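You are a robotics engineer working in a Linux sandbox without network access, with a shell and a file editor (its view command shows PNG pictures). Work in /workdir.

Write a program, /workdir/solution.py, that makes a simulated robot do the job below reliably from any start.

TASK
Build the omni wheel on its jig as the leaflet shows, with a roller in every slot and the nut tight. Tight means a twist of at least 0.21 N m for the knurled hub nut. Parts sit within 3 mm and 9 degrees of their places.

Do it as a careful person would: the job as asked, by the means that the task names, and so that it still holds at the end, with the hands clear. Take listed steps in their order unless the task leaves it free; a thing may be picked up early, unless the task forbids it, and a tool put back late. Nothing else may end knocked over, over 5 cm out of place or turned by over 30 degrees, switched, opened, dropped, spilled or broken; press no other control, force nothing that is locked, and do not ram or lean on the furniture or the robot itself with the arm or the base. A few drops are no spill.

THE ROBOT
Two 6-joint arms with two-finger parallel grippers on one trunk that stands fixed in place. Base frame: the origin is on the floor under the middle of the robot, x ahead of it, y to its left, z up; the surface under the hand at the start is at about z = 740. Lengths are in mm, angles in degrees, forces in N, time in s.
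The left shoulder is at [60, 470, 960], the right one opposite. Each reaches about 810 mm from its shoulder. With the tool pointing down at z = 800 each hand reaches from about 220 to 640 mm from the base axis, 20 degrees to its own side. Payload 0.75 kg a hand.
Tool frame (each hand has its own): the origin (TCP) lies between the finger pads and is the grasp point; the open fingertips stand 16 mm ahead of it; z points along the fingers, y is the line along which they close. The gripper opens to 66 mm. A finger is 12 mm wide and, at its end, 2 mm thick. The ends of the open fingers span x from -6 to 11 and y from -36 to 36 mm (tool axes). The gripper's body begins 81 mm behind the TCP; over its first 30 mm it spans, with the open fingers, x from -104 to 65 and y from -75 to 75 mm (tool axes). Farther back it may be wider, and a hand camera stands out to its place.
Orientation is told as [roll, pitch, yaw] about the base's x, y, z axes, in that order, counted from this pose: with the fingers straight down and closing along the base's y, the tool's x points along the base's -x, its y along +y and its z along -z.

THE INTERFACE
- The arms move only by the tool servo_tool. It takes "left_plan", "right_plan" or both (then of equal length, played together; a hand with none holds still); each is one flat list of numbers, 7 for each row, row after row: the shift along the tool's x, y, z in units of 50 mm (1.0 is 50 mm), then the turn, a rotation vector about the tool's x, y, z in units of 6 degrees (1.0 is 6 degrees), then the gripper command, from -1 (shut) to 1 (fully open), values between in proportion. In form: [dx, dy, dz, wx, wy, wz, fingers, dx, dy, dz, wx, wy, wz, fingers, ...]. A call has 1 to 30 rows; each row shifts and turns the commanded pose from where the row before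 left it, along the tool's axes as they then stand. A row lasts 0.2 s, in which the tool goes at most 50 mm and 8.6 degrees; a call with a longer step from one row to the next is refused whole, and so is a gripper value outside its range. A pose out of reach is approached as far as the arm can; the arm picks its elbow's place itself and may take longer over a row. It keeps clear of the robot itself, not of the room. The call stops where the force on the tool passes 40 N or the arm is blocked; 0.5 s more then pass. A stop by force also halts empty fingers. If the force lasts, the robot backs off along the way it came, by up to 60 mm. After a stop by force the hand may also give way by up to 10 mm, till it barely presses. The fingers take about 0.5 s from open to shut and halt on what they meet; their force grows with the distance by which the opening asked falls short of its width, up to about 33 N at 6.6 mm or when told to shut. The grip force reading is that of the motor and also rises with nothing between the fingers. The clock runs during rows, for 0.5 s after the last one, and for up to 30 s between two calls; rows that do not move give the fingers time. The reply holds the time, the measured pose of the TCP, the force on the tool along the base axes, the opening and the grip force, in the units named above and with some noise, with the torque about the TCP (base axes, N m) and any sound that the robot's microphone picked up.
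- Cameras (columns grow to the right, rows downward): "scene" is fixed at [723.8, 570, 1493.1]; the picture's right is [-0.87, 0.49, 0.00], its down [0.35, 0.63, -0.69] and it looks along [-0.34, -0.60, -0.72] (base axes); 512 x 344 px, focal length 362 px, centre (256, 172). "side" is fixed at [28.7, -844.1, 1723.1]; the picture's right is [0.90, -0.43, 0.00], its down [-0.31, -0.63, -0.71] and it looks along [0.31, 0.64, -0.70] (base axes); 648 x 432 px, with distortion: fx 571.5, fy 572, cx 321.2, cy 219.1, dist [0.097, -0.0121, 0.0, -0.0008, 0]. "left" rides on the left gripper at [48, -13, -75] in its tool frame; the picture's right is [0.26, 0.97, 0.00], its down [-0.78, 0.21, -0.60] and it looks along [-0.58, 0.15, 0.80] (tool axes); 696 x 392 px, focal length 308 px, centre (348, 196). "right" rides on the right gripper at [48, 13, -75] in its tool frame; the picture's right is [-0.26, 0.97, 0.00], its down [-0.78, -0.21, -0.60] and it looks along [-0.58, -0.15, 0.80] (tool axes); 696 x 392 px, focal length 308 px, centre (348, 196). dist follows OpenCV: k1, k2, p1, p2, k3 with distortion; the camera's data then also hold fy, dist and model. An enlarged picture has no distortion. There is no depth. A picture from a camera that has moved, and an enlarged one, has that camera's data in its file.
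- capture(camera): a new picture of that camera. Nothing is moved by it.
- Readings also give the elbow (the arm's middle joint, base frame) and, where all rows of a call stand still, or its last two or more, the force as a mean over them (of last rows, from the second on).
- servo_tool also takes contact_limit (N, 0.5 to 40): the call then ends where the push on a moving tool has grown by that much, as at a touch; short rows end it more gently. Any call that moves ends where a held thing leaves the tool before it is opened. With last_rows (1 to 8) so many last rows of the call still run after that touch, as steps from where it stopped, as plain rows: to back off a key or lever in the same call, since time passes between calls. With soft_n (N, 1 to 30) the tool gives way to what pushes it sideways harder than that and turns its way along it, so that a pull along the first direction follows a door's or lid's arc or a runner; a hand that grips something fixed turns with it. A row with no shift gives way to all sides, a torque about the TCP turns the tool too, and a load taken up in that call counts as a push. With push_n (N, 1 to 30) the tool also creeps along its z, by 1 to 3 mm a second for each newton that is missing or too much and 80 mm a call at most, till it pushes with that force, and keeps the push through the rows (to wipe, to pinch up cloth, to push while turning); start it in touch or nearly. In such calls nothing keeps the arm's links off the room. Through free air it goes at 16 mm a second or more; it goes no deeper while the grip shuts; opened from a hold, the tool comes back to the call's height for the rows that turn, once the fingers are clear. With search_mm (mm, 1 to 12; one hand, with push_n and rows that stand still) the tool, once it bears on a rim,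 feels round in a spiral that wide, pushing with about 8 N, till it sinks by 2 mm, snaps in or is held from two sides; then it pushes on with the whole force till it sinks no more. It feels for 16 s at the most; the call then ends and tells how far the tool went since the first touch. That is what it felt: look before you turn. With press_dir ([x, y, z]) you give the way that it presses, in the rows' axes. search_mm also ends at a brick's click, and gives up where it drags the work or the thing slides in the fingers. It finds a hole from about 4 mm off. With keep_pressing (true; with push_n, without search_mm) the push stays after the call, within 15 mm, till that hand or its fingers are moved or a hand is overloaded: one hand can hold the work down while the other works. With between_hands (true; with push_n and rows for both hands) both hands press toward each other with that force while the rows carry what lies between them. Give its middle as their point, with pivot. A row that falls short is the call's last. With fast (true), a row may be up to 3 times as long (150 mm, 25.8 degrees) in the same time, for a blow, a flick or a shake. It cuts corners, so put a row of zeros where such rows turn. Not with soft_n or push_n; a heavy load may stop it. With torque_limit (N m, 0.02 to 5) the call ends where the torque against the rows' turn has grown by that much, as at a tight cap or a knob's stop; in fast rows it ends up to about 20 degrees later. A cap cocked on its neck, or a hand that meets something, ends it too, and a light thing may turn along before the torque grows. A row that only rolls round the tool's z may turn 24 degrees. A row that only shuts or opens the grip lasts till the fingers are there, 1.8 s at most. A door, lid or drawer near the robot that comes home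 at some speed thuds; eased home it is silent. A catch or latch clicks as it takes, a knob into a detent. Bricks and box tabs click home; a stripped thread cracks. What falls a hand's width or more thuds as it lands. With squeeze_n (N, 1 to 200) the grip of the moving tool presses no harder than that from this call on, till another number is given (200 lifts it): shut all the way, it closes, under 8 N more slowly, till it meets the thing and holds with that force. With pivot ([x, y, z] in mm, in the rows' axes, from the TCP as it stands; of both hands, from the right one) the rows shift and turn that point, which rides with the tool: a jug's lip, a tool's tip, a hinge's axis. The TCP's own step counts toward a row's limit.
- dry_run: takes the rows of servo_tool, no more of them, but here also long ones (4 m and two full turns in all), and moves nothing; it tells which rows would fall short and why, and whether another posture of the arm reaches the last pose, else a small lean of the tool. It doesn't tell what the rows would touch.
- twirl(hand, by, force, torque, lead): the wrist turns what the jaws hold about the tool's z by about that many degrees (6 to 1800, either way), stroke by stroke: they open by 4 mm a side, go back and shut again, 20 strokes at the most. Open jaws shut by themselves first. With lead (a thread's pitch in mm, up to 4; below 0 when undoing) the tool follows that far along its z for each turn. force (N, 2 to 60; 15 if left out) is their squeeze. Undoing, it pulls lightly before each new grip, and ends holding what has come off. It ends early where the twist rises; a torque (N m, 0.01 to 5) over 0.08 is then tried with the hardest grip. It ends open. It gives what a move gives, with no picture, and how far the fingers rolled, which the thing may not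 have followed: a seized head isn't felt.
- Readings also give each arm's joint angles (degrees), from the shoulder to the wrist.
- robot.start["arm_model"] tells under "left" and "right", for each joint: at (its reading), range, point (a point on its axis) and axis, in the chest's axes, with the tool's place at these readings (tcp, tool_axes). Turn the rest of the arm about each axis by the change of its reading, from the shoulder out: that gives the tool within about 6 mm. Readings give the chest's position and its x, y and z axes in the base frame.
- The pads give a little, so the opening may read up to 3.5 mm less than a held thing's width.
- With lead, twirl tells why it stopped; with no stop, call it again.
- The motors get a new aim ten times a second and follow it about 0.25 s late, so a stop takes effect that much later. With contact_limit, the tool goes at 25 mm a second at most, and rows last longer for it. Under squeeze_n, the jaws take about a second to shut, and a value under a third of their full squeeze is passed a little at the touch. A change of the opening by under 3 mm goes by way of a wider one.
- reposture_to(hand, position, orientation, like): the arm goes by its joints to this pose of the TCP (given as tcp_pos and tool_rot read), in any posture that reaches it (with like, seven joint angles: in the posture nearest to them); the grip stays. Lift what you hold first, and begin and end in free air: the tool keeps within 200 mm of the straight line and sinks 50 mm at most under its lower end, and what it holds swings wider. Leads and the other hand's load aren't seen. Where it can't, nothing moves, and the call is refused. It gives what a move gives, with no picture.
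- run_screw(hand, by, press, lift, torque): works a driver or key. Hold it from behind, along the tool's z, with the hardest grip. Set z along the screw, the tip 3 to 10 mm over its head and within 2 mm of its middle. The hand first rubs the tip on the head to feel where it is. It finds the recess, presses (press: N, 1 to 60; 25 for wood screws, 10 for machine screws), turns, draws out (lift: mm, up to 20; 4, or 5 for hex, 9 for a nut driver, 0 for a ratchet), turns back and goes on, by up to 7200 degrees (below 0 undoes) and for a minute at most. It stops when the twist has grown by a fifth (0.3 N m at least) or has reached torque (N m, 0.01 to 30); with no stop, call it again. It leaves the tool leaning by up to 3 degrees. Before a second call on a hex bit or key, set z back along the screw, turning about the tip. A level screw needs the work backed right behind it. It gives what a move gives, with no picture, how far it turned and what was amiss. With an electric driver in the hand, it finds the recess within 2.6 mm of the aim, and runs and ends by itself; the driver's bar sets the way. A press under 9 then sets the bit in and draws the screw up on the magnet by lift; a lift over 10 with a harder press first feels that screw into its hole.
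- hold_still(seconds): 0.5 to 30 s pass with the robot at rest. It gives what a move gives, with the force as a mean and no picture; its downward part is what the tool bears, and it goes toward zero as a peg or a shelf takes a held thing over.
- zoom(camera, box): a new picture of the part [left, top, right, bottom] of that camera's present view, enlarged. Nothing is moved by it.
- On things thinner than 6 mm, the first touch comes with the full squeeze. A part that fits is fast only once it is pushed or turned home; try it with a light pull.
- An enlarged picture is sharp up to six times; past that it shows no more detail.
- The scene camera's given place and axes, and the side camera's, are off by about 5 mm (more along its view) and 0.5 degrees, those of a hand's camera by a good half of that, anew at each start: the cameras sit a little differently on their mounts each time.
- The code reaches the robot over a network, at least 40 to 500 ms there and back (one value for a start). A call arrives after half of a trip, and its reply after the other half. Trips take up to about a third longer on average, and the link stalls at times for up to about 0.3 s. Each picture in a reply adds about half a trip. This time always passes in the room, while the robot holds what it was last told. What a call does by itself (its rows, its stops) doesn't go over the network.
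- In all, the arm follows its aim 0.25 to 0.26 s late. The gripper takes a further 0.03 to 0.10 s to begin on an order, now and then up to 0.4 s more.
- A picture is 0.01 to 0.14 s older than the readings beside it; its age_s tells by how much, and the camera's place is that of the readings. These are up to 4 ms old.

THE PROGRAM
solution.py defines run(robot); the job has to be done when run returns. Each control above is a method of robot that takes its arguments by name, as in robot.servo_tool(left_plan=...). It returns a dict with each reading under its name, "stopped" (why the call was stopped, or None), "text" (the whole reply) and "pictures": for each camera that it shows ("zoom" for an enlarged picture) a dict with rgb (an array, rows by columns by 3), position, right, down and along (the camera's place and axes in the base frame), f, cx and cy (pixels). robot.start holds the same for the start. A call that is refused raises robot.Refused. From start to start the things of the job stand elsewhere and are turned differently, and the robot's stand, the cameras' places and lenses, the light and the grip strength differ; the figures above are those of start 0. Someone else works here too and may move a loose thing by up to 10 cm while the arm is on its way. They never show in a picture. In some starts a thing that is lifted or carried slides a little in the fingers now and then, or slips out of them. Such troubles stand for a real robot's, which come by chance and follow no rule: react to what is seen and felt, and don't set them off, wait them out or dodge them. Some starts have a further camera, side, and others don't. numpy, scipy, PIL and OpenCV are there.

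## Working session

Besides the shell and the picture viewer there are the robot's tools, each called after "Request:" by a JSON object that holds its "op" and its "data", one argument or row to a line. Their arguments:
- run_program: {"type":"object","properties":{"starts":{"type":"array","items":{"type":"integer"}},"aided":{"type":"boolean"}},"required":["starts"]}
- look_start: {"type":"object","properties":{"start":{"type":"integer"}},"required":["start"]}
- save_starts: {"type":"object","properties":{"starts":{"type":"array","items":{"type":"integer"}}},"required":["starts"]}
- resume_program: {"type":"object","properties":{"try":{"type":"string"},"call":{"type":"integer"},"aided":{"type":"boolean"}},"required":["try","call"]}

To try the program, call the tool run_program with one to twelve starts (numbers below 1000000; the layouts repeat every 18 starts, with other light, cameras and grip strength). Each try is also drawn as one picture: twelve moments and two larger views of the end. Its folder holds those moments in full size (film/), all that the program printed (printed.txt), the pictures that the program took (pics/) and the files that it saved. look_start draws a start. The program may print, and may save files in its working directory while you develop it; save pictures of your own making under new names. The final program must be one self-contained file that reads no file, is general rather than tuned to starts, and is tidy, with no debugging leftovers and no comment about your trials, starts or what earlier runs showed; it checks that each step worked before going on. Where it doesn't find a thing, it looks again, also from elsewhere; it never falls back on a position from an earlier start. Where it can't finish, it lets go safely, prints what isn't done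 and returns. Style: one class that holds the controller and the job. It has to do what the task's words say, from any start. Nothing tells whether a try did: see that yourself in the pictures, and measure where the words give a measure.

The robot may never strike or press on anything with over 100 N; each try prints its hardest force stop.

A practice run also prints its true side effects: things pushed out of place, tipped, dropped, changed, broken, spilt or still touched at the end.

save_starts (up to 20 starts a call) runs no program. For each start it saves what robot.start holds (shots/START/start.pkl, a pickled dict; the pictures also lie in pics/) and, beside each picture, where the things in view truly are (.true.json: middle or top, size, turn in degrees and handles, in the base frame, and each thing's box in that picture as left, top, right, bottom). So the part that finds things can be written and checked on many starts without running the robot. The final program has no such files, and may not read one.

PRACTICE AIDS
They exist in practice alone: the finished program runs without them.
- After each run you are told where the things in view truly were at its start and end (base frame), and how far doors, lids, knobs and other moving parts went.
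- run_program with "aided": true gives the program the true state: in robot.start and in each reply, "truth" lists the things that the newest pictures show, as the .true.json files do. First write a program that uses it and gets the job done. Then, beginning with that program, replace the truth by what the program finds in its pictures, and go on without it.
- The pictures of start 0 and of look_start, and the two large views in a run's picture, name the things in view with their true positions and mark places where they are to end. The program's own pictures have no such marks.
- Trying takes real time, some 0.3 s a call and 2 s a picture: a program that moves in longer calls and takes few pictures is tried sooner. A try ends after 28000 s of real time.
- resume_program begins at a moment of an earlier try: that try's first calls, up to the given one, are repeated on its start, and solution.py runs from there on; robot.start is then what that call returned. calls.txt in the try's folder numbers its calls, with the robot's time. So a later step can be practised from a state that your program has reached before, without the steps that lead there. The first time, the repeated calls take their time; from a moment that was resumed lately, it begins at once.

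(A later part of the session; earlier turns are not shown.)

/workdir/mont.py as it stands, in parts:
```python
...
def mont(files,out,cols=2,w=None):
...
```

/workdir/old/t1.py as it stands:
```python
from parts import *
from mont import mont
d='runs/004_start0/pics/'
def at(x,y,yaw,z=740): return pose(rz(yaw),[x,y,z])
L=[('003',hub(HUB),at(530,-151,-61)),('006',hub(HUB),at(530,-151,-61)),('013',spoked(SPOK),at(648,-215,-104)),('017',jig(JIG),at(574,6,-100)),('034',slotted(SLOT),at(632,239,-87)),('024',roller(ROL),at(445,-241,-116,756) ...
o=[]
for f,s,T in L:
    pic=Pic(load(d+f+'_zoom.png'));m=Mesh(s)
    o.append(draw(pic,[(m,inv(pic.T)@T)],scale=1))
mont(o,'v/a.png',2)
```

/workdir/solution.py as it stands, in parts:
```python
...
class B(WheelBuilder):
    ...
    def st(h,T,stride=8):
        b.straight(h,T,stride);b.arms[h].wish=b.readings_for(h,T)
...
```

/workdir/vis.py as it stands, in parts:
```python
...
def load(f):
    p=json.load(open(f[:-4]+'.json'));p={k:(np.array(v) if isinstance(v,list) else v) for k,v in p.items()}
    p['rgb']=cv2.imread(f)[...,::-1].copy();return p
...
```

```bash
cd /workdir && cat src/d_filter.py src/e_motion.py
```

```text
# ------------------------------------------------------------------------------------- the robot

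TABLE_HEIGHT = 740.0
ARM_SPREAD = np.array([1.2, 1.5, 1.5, 2.5, 2.0, 2.5])
HAND_SPREAD = np.array([0.7, 0.7, 0.7, 0.22, 0.22, 0.22])
RELUCTANCE = np.array([0.025, 0.03, 0.05, 0.08, 0.06, 0.12])


class WheelBuilder:
    """The controller of both arms, the estimate of the scene, and the job."""

    Setback = type('Setback', (Exception,), {'__doc__': 'A step did not work and may be tried anew.'})

    def __init__(self, robot):
        self.robot = robot
        self.models = {kind: mesh(about.solids) for kind, about in KINDS.items()}
        self.frames, self.state, self.cov = {}, np.zeros(0), np.zeros((0, 0))
        self.things, self.arms, self.lenses, self.table_colour = {}, {}, {}, {}
        start = robot.start
        for hand in HANDS:
            shoulder = np.round(start['chest position']) + SHOULDER[hand]
            tool = self.read_tool(start, hand)
            self.arms[hand] = Record(
                shoulder=shoulder, joints=joints_for(shoulder, tool), aim=tool, way=np.zeros(6),
                trim=np.zeros((3, 6)), grip=1.0, width=start[hand + '_width'], load=None,
                mount=inv(tool) @ camera_pose(start['pictures'][hand]))
            self.attach(hand + ' arm', None, shift(), ARM_SPREAD)
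            self.attach(hand, hand + ' arm', shift(), HAND_SPREAD)
            self.attach(hand + ' camera', hand, self.arms[hand].mount, [3, 3, 4.5, 0.35, 0.35, 0.35])
        self.attach('scene camera', None, camera_pose(start['pictures']['scene']), [6, 6, 10, 0.6, 0.6, 0.6])
        self.attach('table', None, shift(500, 0, TABLE_HEIGHT), [0, 0, 4, 0.2, 0.2, 0])
        for camera in HANDS + ('scene',):
            self.lenses[camera] = picture_from(start['pictures'][camera], camera)
        self.update_poses()

    # --------------------------------------------------------------------------------- the filter

    def attach(self, name, parent, pivot, spread, rest=shift()):
        """Starts a frame's estimate anew: parent, then pivot, then an unknown motion, then rest."""
        if name in self.frames:
            at = self.frames[name].at
        else:
            at = slice(len(self.state), len(self.state) + 6)
            self.state, self.cov = np.pad(self.state, (0, 6)), np.pad(self.cov, (0, 6))
        self.frames[name] = Record(parent=parent, pivot=pivot, rest=rest, at=at)
        self.state[at] = self.cov[at, :] = self.cov[:, at] = 0
        self.cov[at, at] = np.diag(np.maximum(spread, 0.02) ** 2)

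    def update_poses(self):
        """Each frame's pose, and how it shifts and turns about the origin with the state."""
        self.pose, self.lever = {None: shift()}, {None: np.zeros((6, len(self.state)))}

        def visit(name):
            if name in self.pose:
                return
            frame = self.frames[name]
            visit(frame.parent)
            lever = self.lever[frame.parent].copy()
            if name.endswith(' arm'):
                arm = self.arms[name.split()[0]]
                *joints, pose = joint_frames(arm.shoulder, arm.joints + self.state[frame.at])
                axes = np.radians([f[:3, 'xyz'.index(axis)] for f, axis in zip(joints, JOINT_AXES)])
                lever[:, frame.at] = np.c_[np.cross([f[:3, 3] for f in joints], axes), axes].T
            else:
                pivot = self.pose[frame.parent] @ frame.pivot
                moved = pivot @ motion(self.state[frame.at])
                axes = np.radians(pivot[:3, :3].T)
                lever[:3, frame.at] = np.r_[pivot[:3, :3].T, np.cross(moved[:3, 3], axes)].T
                lever[3:, frame.at][:, 3:] = axes.T
                pose = moved @ frame.rest
            self.pose[name], self.lever[name] = pose, lever

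        for name in self.frames:
            visit(name)

    def relative_lever(self, name, other):
        """How name moves against other with the state: the shift of its origin, and its turn."""
        lever = self.lever[name] - self.lever[other]
        lever[:3] += np.cross(lever[3:].T, self.pose[name][:3, 3]).T
        return lever

    def doubt(self, name, other):
        """The largest standard deviation of name's place against other."""
        lever = self.relative_lever(name, other)[:3]
        return np.sqrt(np.linalg.eigvalsh(lever @ self.cov @ lever.T).max())

    def snapshot(self):
        return self.state.copy(), self.cov.copy(), dict(self.frames)

    def restore(self, snapshot):
        self.state, self.cov, self.frames = snapshot[0].copy(), snapshot[1].copy(), dict(snapshot[2])
        self.update_poses()

    def set_joints(self, hand, tool):
        """Takes a new reading; the part of the hand's error that is local fades as the arm moves."""
        arm, at = self.arms[hand], self.frames[hand].at
        joints = joints_for(arm.shoulder, tool)
        keep = np.exp(-np.abs(joints - arm.joints).max() / 50)
        arm.joints = joints
        self.state[at] *= keep
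        self.cov[at, :] *= keep
        self.cov[:, at] *= keep
        self.cov[at, at] += np.diag(HAND_SPREAD ** 2) * (1 - keep ** 2)

    # --------------------------------------------------------------------------------- looking

    def look(self, camera, point=None, radius=0.0):
        """A picture enlarged on a ball about point, or of the whole view."""
        lens = self.lenses[camera]
        low, size = np.zeros(2), lens.size.astype(float)
        if point is not None:
            local = apply(inv(self.pose[camera + ' camera']), point)
            size = size * np.clip(2 * radius * lens.f / max(local[2], 30) / size[1], 1 / 5.5, 1)
            low = np.clip(project(lens, local) - size / 2, 0, lens.size - size)
        box = [int(round(value)) for value in (*low, *(low + size))]
        shot = self.robot.zoom(camera=camera, box=box)['pictures']['zoom']
        if camera in HANDS:
            self.set_joints(camera, camera_pose(shot) @ inv(self.arms[camera].mount))
            self.update_poses()
        return picture_from(shot, camera)

    def model_of(self, name):
        if name in HANDS:
            return mesh(finger_pair(self.arms[name].width, FINGER[2:]), spacing=20)
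        return self.models[self.things[name].kind]

    def scene_for(self, picture, names=()):
        """All that may hide something, in the camera's frame; hands that aren't fitted hide more."""
        view = inv(self.pose[picture.camera + ' camera'])
        scene = [(self.model_of(name), view @ self.pose[name]) for name in self.things]
        for hand, arm in self.arms.items():
            solids = hand_solids(arm.width)[len(HAND_BODY) * (hand == picture.camera):]
            scene.append((mesh(solids, spacing=50), view @ self.pose[hand]))
        return scene

    def trace(self, pictures, names, count=500):
        """The outlines that the named things should show in the pictures."""
        traces = []
        for picture in pictures:
            scene, view = self.scene_for(picture), inv(self.pose[picture.camera + ' camera'])
            for name in names:
                points, normals = outline(picture, self.model_of(name), view @ self.pose[name], scene, count)
                if len(points) >= 8:
                    traces.append(Record(picture=picture, name=name, points=points, normals=normals))
        return traces

    def pixels_of(self, trace, normals):
        """Where the points show, and how far they go along normals as their thing moves."""
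        camera, pose = self.pose[trace.picture.camera + ' camera'], self.pose[trace.name]
        world = apply(pose, trace.points)
        local = apply(inv(camera), world)
        slope = np.c_[normals, -(normals * local[:, :2]).sum(1) / local[:, 2]]
        slope = slope * (trace.picture.f / local[:, 2:]) @ camera[:3, :3].T
        return project(trace.picture, local), np.c_[slope, np.cross(world - pose[:3, 3], slope)]

    def absorb(self, prior, findings):
        """One step of the filter; findings are (trace, slopes, misses, weights)."""
        state, information = prior
        pull, information = information @ (state - self.state), information.copy()
        for trace, slopes, misses, weights in findings:
            camera = trace.picture.camera + ' camera'
            sight = self.pose[trace.name][:3, 3] - self.pose[camera][:3, 3]
            size = 25 if trace.name in HANDS else self.model_of(trace.name).radius
            floor = np.diag([0.1 ** 2] * 3 + [(0.12 / size) ** 2] * 3)
            floor[:3, :3] += np.outer(sight, sight) * (0.08 / size) ** 2
            normal = slopes.T @ (slopes * weights[:, None])
            damping = inv(np.eye(6) + normal @ floor)
            lever = self.relative_lever(trace.name, camera)
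            information += lever.T @ damping @ normal @ lever
            pull += lever.T @ damping @ slopes.T @ (weights * misses)
        cov = inv(information)
        self.cov = (cov + cov.T) / 2
        self.state = self.state + self.cov @ pull
        self.update_poses()

    def fit(self, pictures, names, rounds=(4, 3, 2.2, 1.6, 1.1, 0.8)):
        """Fits the named things to the pictures' edges; gives the share of each outline found."""
        self.update_poses()
        prior, goals = (self.state.copy(), inv(self.cov)), []
        for name in names:
            for picture in pictures:
                goals += self.seek(picture, name)
                for _ in range(2 * bool(goals)):
                    self.absorb(prior, [self.goal_finding(*goal) for goal in goals])
        shares = {}
        for k, spread in enumerate(rounds):
            if k % 2 == 0:
                traces = self.trace(pictures, names)
            findings, hits = [], {name: [] for name in names}
            for trace in traces:
                pixels, slopes = self.pixels_of(trace, trace.normals)
                offsets, strengths = edge_peaks(trace.picture, pixels, trace.normals, int(3 * spread + 2))
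                odds = np.minimum(strengths, 25) * np.exp(-0.5 * (offsets / (1.5 * spread)) ** 2)
                best = np.arange(len(odds)), odds.argmax(1)
                misses = offsets[best]
                weights = odds[best] / (odds.sum(1) + 3) / (spread ** 2 + misses ** 2) / 4
                findings.append((trace, slopes, misses, weights))
                hits[trace.name] += list((np.abs(misses) < 1.2) & (strengths[best] > 0))
            self.absorb(prior, findings)
            shares = {name: np.sum(hit) / max(len(hit), 30) for name, hit in hits.items()}
        return shares

    def seek(self, picture, name):
        """Where in the picture a thing is, if that is too uncertain for a direct fit."""
        goals = []
        for trace in self.trace([picture], [name], count=120):
            count = len(trace.points)
            slopes = [self.pixels_of(trace, np.tile(axis, (count, 1)))[1].mean(0) for axis in np.eye(2)]
            lever = np.array(slopes) @ self.relative_lever(name, picture.camera + ' camera')
            spread = lever @ self.cov @ lever.T + np.eye(2)
            if np.diag(spread).max() > 3 ** 2:
                pixels = self.pixels_of(trace, trace.normals)[0]
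                goals.append((trace, pixels + best_shift(picture, pixels, trace.normals, spread)[0]))
        return goals

    def goal_finding(self, trace, goal):
        count = len(goal)
        across, down = [self.pixels_of(trace, np.tile(axis, (count, 1))) for axis in np.eye(2)]
        return trace, np.r_[across[1], down[1]], (goal - across[0]).T.ravel(), np.full(2 * count, 0.25 / count)

    # --------------------------------------------------------------------------------- moving

    @staticmethod
    def read_tool(reply, hand):
        roll, pitch, yaw = reply[hand + '_tool_rot']
        return shift(*reply[hand + '_tcp_pos']) @ spin('z', yaw) @ spin('y', pitch) @ spin('x', roll) @ DOWN

    def note(self, reply):
        self.reply = reply
        for hand, arm in self.arms.items():
            self.set_joints(hand, self.read_tool(reply, hand))
            arm.width = reply[hand + '_width']
        self.update_poses()

    def readings_for(self, hand, tools):
        """The joint readings at which the hand truly has these poses."""
        local = motion(self.state[self.frames[hand].at])
        return joints_for(self.arms[hand].shoulder, tools @ inv(local)) - self.state[self.frames[hand + ' arm'].at]

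    def tools_for(self, hand, joints):
        joints = joints + self.state[self.frames[hand + ' arm'].at]
        return joint_frames(self.arms[hand].shoulder, joints)[-1] @ motion(self.state[self.frames[hand].at])

    def reposture(self, hand, tool):
        """Goes to a pose in free air by the robot's own means, after which the aim is known exactly."""
        angles = Rotation.from_matrix((tool @ DOWN)[:3, :3]).as_euler('xyz', degrees=True)
        self.note(self.robot.reposture_to(hand=hand, position=tool[:3, 3].tolist(), orientation=angles.tolist()))
        self.arms[hand].aim, self.arms[hand].way = tool, np.zeros(6)

    def send(self, hand, aims, **options):
        """Plays commanded poses as rows; gives why the robot stopped, if it did."""
        arm, rows = self.arms[hand], []
        for aim in aims:
            step = step_of(inv(arm.aim) @ aim)
            for pose in slide(arm.aim, aim, int(max(norm(step[:3]) / 45, norm(step[3:]) / 8)) + 1):
                rows.append([*step_of(inv(arm.aim) @ pose) / [50, 50, 50, 6, 6, 6], arm.grip])
                arm.aim = pose
        for first in range(0, len(rows), 30):
            plan = {hand + '_plan': np.ravel(rows[first:first + 30]).tolist()}
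            self.note(self.robot.servo_tool(**plan, **options))
            if self.reply['stopped']:
                arm.aim, arm.way = self.read_tool(self.reply, hand), np.zeros(6)
                return self.reply['stopped']
        return None

    def drive(self, hand, path, rest=1, learn=True, **options):
        """Leads the joints through path, one posture a row, making up for sag and friction."""
        arm = self.arms[hand]
        if not np.isfinite(path).all():
            raise self.Setback(f'the {hand} hand cannot reach there')

        def aim_for(joints):
            return joints + friction_lag(joints, arm.way) + arm.trim[arm.way.astype(int) + 1, np.arange(6)]

        aims, mark = [], arm.joints
        for joints in path:
            moving = np.abs(joints - mark) > RELUCTANCE
            way = np.where(moving, np.sign(joints - mark), arm.way)
            reverses, arm.way = (way != arm.way).any(), way
            if reverses and not aims:
                aims.append(aim_for(arm.joints))
            mark = np.where(moving, joints, mark)
            aims.append(aim_for(joints))
        stopped = self.send(hand, joint_frames(arm.shoulder, np.array(aims + aims[-1:] * rest))[-1], **options)
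        if stopped:
            raise self.Setback(f'the {hand} arm was stopped: {stopped}')
        if learn:
            miss = np.clip(path[-1] - arm.joints, -0.6, 0.6)
            arm.trim += miss * np.where(np.arange(-1, 2)[:, None] == arm.way, 0.65, 0.3)

    def straight(self, hand, goal, stride=8.0, **options):
        step = step_of(inv(self.pose[hand]) @ goal)
        count = int(max(norm(step[:3]) / stride, norm(step[3:]) / 4)) + 1
        self.drive(hand, self.readings_for(hand, slide(self.pose[hand], goal, count)), **options)

    def settle(self, hand, goal, within=0.5, point=(3, 0, 12), tries=7):
        """Corrects the hand's pose until a point of it is that close sideways; gives the miss."""
        for left in range(tries, -1, -1):
            miss = apply(goal, point) - apply(self.pose[hand], point)
            turn = norm(step_of(inv(self.pose[hand]) @ goal)[3:])
            miss = max(norm(miss[:2]), abs(miss[2]) / 1.6, turn)
            if miss < within or not left:
                return miss
            self.straight(hand, goal)

    def set_fingers(self, hand, width, squeeze=200):
        """Opens the fingers to width, or with a width of 0 shuts them with the given force."""
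        arm = self.arms[hand]
        arm.grip = float(np.clip(2 * width / FULLY_OPEN - 1, -1, 1))
        self.send(hand, [arm.aim] * (2 if width else 5), squeeze_n=squeeze)
```

```bash
cd /workdir && cat solution.py && cat dbg.py mont.py
```

```text
import sys;sys.path.insert(0,'/workdir')
from dbg import *
class B(WheelBuilder):
    def felt(self,hand,change,lam):
        L=self.lever[hand][:,self.frames[hand+' arm'].at].copy();L[:3]+=np.cross(L[3:].T,apply(self.pose[hand],(3,0,12))).T
        L=L*np.array([1,1,self.v['wz'],*[self.v['wr']*57.3]*3])[:,None];N=L.T@L
        return np.linalg.solve(N+lam**2*np.eye(6),N@change)
    def drive(self, hand, path, rest=1, learn=True, **options):
        arm=self.arms[hand];v=self.v
        if hasattr(arm,'wish'):
            off=arm.joints-arm.wish
            if np.abs(off).max()<2: path=path+(off-self.felt(hand,off,v['lam']))
        def aim_for(joints):
            return joints+friction_lag(joints,arm.way*v['play'])+arm.trim[arm.way.astype(int)+1,np.arange(6)]
        aims,mark=[],arm.joints
        for joints in path:
            moving=np.abs(joints-mark)>RELUCTANCE*v['rel']
            way=np.where(moving,np.sign(joints-mark),arm.way)
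            reverses,arm.way=(way!=arm.way).any(),way
            if reverses and not aims and v['pre']: aims.append(aim_for(arm.joints))
            mark=np.where(moving,joints,mark);aims.append(aim_for(joints))
        self.send(hand,joint_frames(arm.shoulder,np.array(aims+aims[-1:]*rest))[-1])
        miss=np.clip(self.felt(hand,path[-1]-arm.joints,v['lam']),-0.6,0.6)
        arm.trim+=miss*np.where(np.arange(-1,2)[:,None]==arm.way,v['g'],v['g']*v['share'])
def run(robot):
    R=Recorder(robot);b=B(R);rng=np.random.default_rng(3);S={'right':1,'left':-1};out={}
    home={h:shift(300,-330*S[h],1000)@leaning(30*S[h],0) for h in HANDS}
    base=dict(lam=1.0,wz=0.7,wr=1.0,play=1.,rel=1.,pre=True,g=0.35,share=0.6)
    V={'damp':base,'nopre':{**base,'pre':False},'lowplay':{**base,'pre':False,'play':np.array([1,1,0.5,0,0,0.5])},'rel2':{**base,'pre':False,'rel':np.array([1.5,4,3,2,2,2]),'lam':1.5}}
    def go(h,T):
        q0,q1=b.arms[h].joints,b.readings_for(h,T);n=int(np.abs((q1-q0)/[3,3,4,6,6,7]).max())+2
        t=np.linspace(0,1,n+1)[1:,None];t=t*t*(3-2*t)*0.5+t*0.5
        b.drive(h,q0+(q1-q0)*t,rest=2);b.arms[h].wish=q1
    def st(h,T,stride=8):
        b.straight(h,T,stride);b.arms[h].wish=b.readings_for(h,T)
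    for h in HANDS: b.reposture(h,home[h])
    for h in HANDS:
        n=0
        while n<5:
            P=np.array([rng.uniform(520,590),-S[h]*rng.uniform(-20,40),rng.uniform(850,870)])
            T0=shift(*P)@leaning(bearing(P-b.arms[h].shoulder)+rng.uniform(-20,20),rng.uniform(35,42))@spin('z',rng.uniform(-40,40))
            if joint_room(b.readings_for(h,T0))<5: continue
            n+=1
            for name,b.v in V.items():
                go(h,shift(rng.normal(0,15),rng.normal(0,15),30)@T0);T=T0;E=[];b.straight(h,T);b.arms[h].wish=b.readings_for(h,T)
                def e(): E.append(np.r_[apply(T,(3,0,12))-apply(b.pose[h],(3,0,12)),norm(step_of(inv(T)@b.pose[h])[3:])])
                e()
                for k in range(3): st(h,T);e()
                for k in range(3): T=shift(z=-4)@T;st(h,T,4.5);e()
                out.setdefault(name,[]).append(E)
        go(h,home[h])
    pickle.dump((R.start,R.log,out),open('log.pkl','wb'))
from core import *
import pickle,time,os
np.set_printoptions(precision=2,suppress=True,linewidth=190)
def overlay(b,pic,names,scale=1,text=''):
    im=cv2.resize(pic.rgb[...,::-1],None,fx=scale,fy=scale,interpolation=cv2.INTER_CUBIC)
    for t in b.trace([pic],names,400):
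        for u in (b.pixels_of(t,t.normals)[0]+0.5)*scale-0.5:
            cv2.circle(im,(int(round(u[0]*8)),int(round(u[1]*8))),5,(255,0,255) if t.name in HANDS else (0,255,0),-1,cv2.LINE_AA,3)
    cv2.putText(im,text,(3,im.shape[0]-6),0,0.45,(0,0,0),3);cv2.putText(im,text,(3,im.shape[0]-6),0,0.45,(255,255,255),1)
    return im
class Recorder:
    """wraps the robot: counts calls and keeps every reply"""
    def __init__(s,robot): s.r=robot;s.start=robot.start;s.Refused=robot.Refused;s.n=0;s.log=[];s.truth=robot.start.get('truth')
    def __getattr__(s,k):
        f=getattr(s.r,k)
        def g(**a):
            s.n+=1;r=f(**a)
            if r.get('truth'): s.truth=r['truth']
            s.log.append((s.n,k,a,r));return r
        return g
import sys,cv2,numpy as np
def mont(files,out,cols=2,w=None):
    ims=[cv2.imread(f) if isinstance(f,str) else f for f in files]
    if w: ims=[cv2.resize(i,(w,int(i.shape[0]*w/i.shape[1])),interpolation=cv2.INTER_AREA if w<i.shape[1] else cv2.INTER_CUBIC) for i in ims]
    H=max(i.shape[0] for i in ims);W=max(i.shape[1] for i in ims)
    rows=(len(ims)+cols-1)//cols
    o=np.zeros((rows*H,cols*W,3),np.uint8)
    for k,i in enumerate(ims):
        o[k//cols*H:k//cols*H+i.shape[0],k%cols*W:k%cols*W+i.shape[1]]=i
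        if isinstance(files[k],str): cv2.putText(o,files[k].split('/')[-1][:-4],(k%cols*W+3,k//cols*H+12),0,0.4,(0,255,0),1)
    cv2.imwrite(out,o)
if __name__=='__main__':
    mont(sys.argv[4:],sys.argv[1],int(sys.argv[2]),int(sys.argv[3]) or None)
```

```bash
cd /workdir && ls v | head -100 && ls runs && ls runs/00[4-7]*/pics | head -80
```

```text
a.png
b.png
c.png
cal1.pkl
cal10.pkl
cal4.pkl
d.png
e.png
f.png
g.png
002_start0
003_start0
004_start0
005_start0
006_start0
007_start1
007_start10
007_start4
008_start1
008_start10
008_start4
009_start1
010_start18
010_start20
010_start23
010_start27
011_start18
012_start18
012_start19
runs/004_start0/pics:
000_left.json
000_left.png
000_right.json
000_right.png
000_scene.json
000_scene.png
000_side.json
000_side.png
002_right.json
002_right.png
003_zoom.json
003_zoom.png
005_right.json
005_right.png
006_zoom.json
006_zoom.png
009_right.json
009_right.png
010_zoom.json
010_zoom.png
012_right.json
012_right.png
013_zoom.json
013_zoom.png
016_right.json
016_right.png
017_zoom.json
017_zoom.png
019_right.json
019_right.png
020_zoom.json
020_zoom.png
023_right.json
023_right.png
024_zoom.json
024_zoom.png
026_right.json
026_right.png
027_zoom.json
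027_zoom.png
028_zoom.json
028_zoom.png
029_zoom.json
029_zoom.png
033_left.json
033_left.png
034_zoom.json
034_zoom.png
035_zoom.json
035_zoom.png
038_left.json
038_left.png
039_zoom.json
039_zoom.png
040_zoom.json
040_zoom.png
042_left.json
042_left.png
043_zoom.json
043_zoom.png
044_zoom.json
044_zoom.png
045_zoom.json
045_zoom.png
048_left.json
048_left.png
050_left.json
050_left.png

runs/005_start0/pics:
000_left.json
000_left.png
000_right.json
000_right.png
000_scene.json
000_scene.png
000_side.json
000_side.png
003_zoom.json
```

View /workdir/start0/pics/000_scene.png

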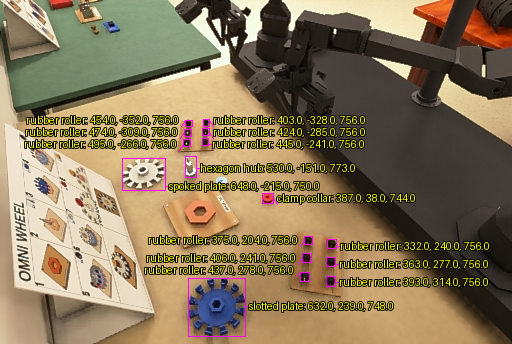

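```bash
cd /workdir && python3 mont.py v/a.png 4 480 $(ls runs/005_start0/pics/*zoom.png | head -24) && python3 mont.py v/b.png 4 480 $(ls runs/006_start0/pics/*zoom.png | head -24); ls runs/005_start0/pics/*zoom.png | wc -l; ls runs/006_start0/pics/*zoom.png | wc -l; ls runs/007_start1/pics/*zoom.png | wc -l
```

```text
24
7
42
```

View /workdir/v/a.png

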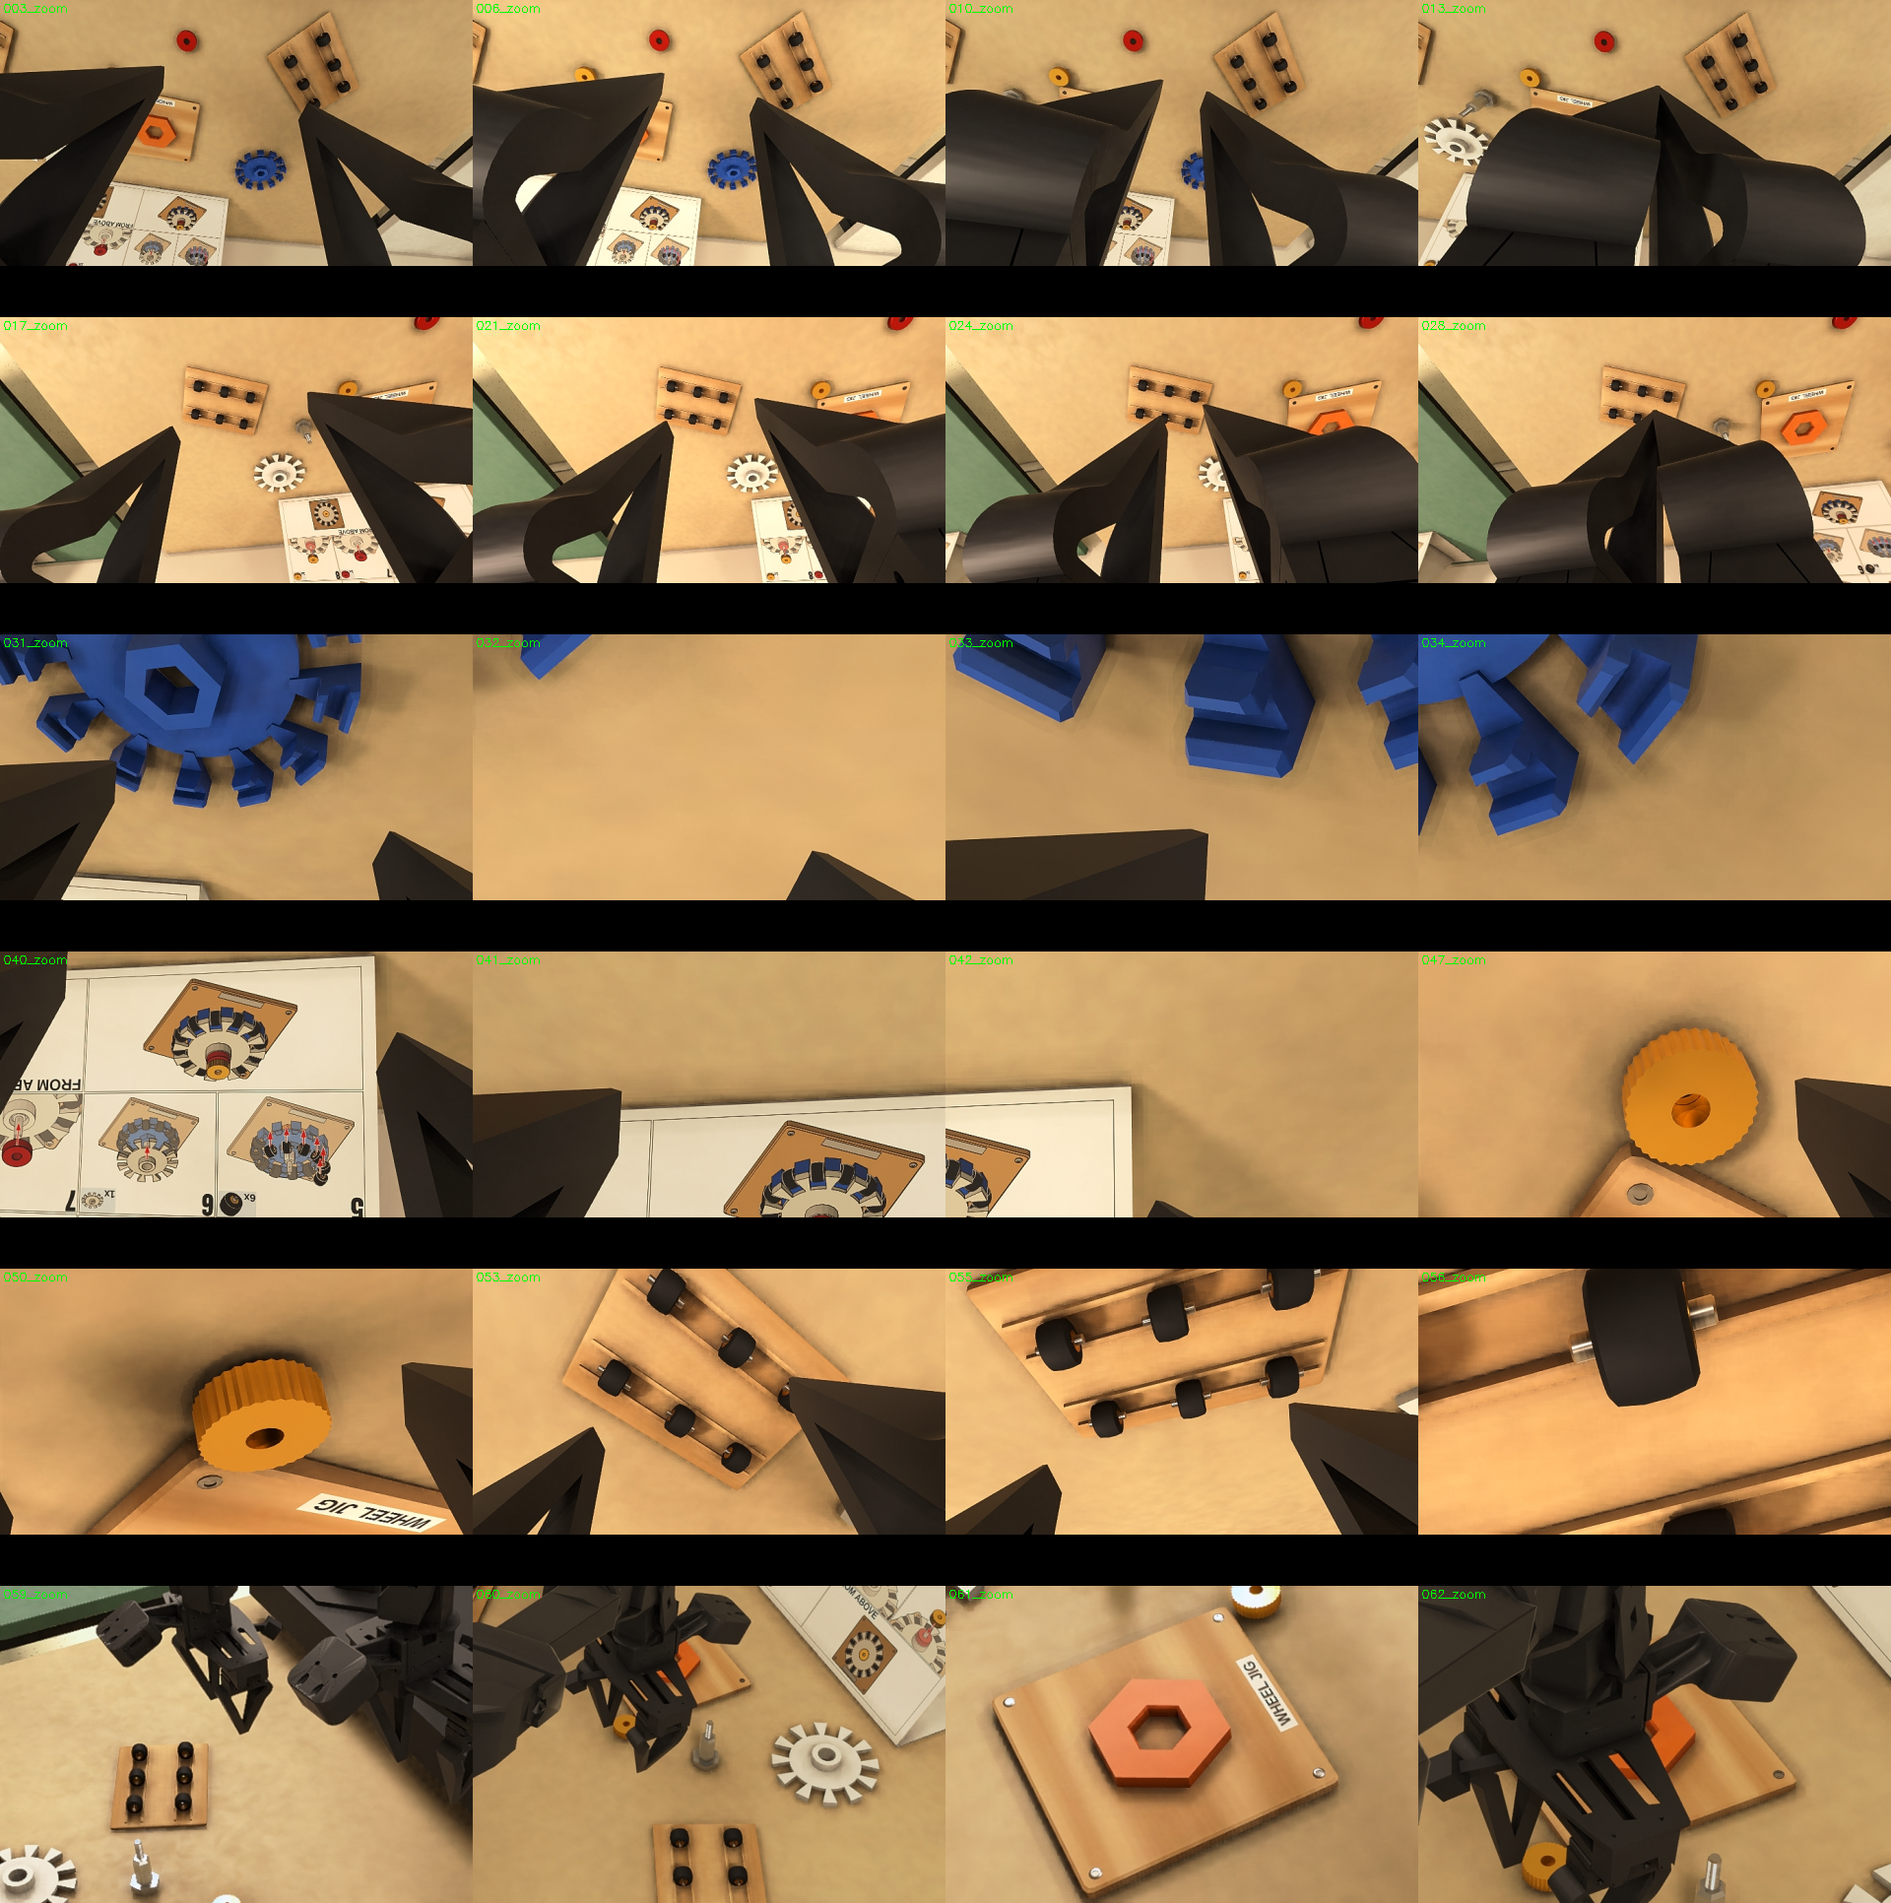

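```bash
cd /workdir && ls runs/007_start1 runs/010_start18 && python3 -c "
import pickle
s=pickle.load(open('runs/010_start18/log.pkl','rb'))
print(len(s));st,log=s[:2]
print(st.keys())
print(st['truth'][:3])
for n,k,a,r in log[:30]:
    print(n,k,{x:(y if len(str(y))<60 else '...') for x,y in a.items()},list(r.get('pictures',{}).keys()), len(r.get('truth') or []))
"; cat t1.py | head -60
```

```text
runs/007_start1:
calls.txt
film
film.png
log.pkl
pics
printed.txt
solution.py

runs/010_start18:
calls.txt
film
film.png
log.pkl
pics
printed.txt
solution.py
4
dict_keys(['stopped', 'text', 'time_s', 'left_tcp_pos', 'left_tool_rot', 'left_contact_force', 'left_wrist_torque', 'left_width', 'left_grip_force', 'left_joint angles', 'left_elbow', 'right_tcp_pos', 'right_tool_rot', 'right_contact_force', 'right_wrist_torque', 'right_width', 'right_grip_force', 'right_joint angles', 'right_elbow', 'chest position', 'chest axes', 'truth', 'pictures', 'arm_model'])
[{'name': 'hexagon hub', 'centre': [530.0, -151.0, 773.0], 'size': [32.0, 28.0, 67.0], 'yaw': -61.0, 'tilt': 0, 'foot_top_z': [740.0, 807.0]}, {'name': 'slotted plate', 'centre': [632.0, 239.0, 748.0], 'size': [118.0, 118.0, 16.0], 'yaw': -87.0, 'tilt': 0, 'foot_top_z': [740.0, 756.0]}, {'name': 'spoked plate', 'centre': [648.0, -215.0, 750.0], 'size': [118.0, 118.0, 20.0], 'yaw': -104.0, 'tilt': 0, 'foot_top_z': [740.0, 760.0]}]
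1 reposture_to {'hand': 'right', 'position': [300.0, -330.0, 1000.0], 'orientation': [0.0, 0.0, 29.999999999999996]} [] 16
2 reposture_to {'hand': 'left', 'position': [300.0, 330.0, 1000.0], 'orientation': [0.0, 0.0, -29.999999999999996]} [] 16
3 zoom {'camera': 'scene', 'box': [0, 0, 512, 344]} ['zoom'] 16
4 servo_tool {'right_plan': '...'} [] 16
5 zoom {'camera': 'right', 'box': [0, 0, 696, 392]} ['zoom'] 16
6 servo_tool {'right_plan': '...'} [] 16
7 zoom {'camera': 'right', 'box': [0, 0, 696, 392]} ['zoom'] 16
8 servo_tool {'right_plan': '...'} [] 16
9 zoom {'camera': 'right', 'box': [0, 0, 696, 392]} ['zoom'] 16
10 servo_tool {'right_plan': '...'} [] 16
11 zoom {'camera': 'right', 'box': [0, 0, 696, 392]} ['zoom'] 16
12 servo_tool {'right_plan': '...'} [] 16
13 servo_tool {'right_plan': '...'} [] 16
14 servo_tool {'right_plan': '...'} [] 16
15 servo_tool {'right_plan': '...'} [] 16
16 servo_tool {'right_plan': '...'} [] 16
17 servo_tool {'right_plan': '...'} [] 16
18 servo_tool {'right_plan': '...'} [] 16
19 servo_tool {'right_plan': '...'} [] 16
20 servo_tool {'right_plan': '...'} [] 16
21 servo_tool {'right_plan': '...'} [] 16
22 servo_tool {'right_plan': '...'} [] 16
23 servo_tool {'right_plan': '...'} [] 16
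24 servo_tool {'right_plan': '...'} [] 16
25 servo_tool {'right_plan': '...'} [] 16
26 servo_tool {'right_plan': '...'} [] 16
27 servo_tool {'right_plan': '...'} [] 16
28 servo_tool {'right_plan': '...'} [] 16
29 servo_tool {'right_plan': '...'} [] 16
30 servo_tool {'right_plan': '...'} [] 16
from dbg import *
def series(run):
    st,log=pickle.load(open(f'runs/{run}/log.pkl','rb'))[:2];aim={};S=[]
    sh={h:np.array([0,0,960.])+SHOULDER[h] for h in HANDS}
    for n,k,a,r in log:
        if k=='reposture_to':
            o=a['orientation'];aim[a['hand']]=shift(*a['position'])@spin('z',o[2])@spin('y',o[1])@spin('x',o[0])@DOWN
        if k=='servo_tool':
            h='left' if 'left_plan' in a else 'right';P=np.reshape(a[h+'_plan'],(-1,7))
            for row in P: aim[h]=aim[h]@motion(row[:6]*[50,50,50,6,6,6])
            T=WheelBuilder.read_tool(r,h);S.append((h,len(P),joints_for(sh[h],aim[h]),joints_for(sh[h],T),r['time_s'],T,aim[h]))
    return S
if __name__=='__main__':
  S=series('010_start18')
  for a,b in list(zip(S[:-1],S[1:]))[4:38]:
    print(b[1],'daim',(b[2]-a[2]).clip(-9,9),'dq',(b[3]-a[3]).clip(-9,9),'lag',b[2]-b[3])
```

```bash
cd /workdir && cat > t3.py <<'EOF'
from dbg import *
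from mont import mont
ims=[]
for s in (18,20,23,27):
    st,log=pickle.load(open(f'runs/010_start{s}/log.pkl','rb'))[:2]
    p=[r['pictures']['zoom']['rgb'][...,::-1] for n,k,a,r in log if k=='zoom']
    print([x.shape for x in p])
    ims+= [p[0],p[1],p[3],p[5],p[7]]
mont(ims,'v/a.png',5,400)
EOF
python3 t3.py
```

```text
[(344, 512, 3), (392, 696, 3), (392, 696, 3), (392, 696, 3), (392, 696, 3), (392, 696, 3), (392, 696, 3), (392, 696, 3), (392, 696, 3)]
[(344, 512, 3), (392, 696, 3), (392, 696, 3), (392, 696, 3), (392, 696, 3), (392, 696, 3), (392, 696, 3), (392, 696, 3), (392, 696, 3)]
[(344, 512, 3), (392, 696, 3), (392, 696, 3), (392, 696, 3), (392, 696, 3), (392, 696, 3), (392, 696, 3), (392, 696, 3), (392, 696, 3)]
[(344, 512, 3), (392, 696, 3), (392, 696, 3), (392, 696, 3), (392, 696, 3), (392, 696, 3), (392, 696, 3), (392, 696, 3), (392, 696, 3)]
```

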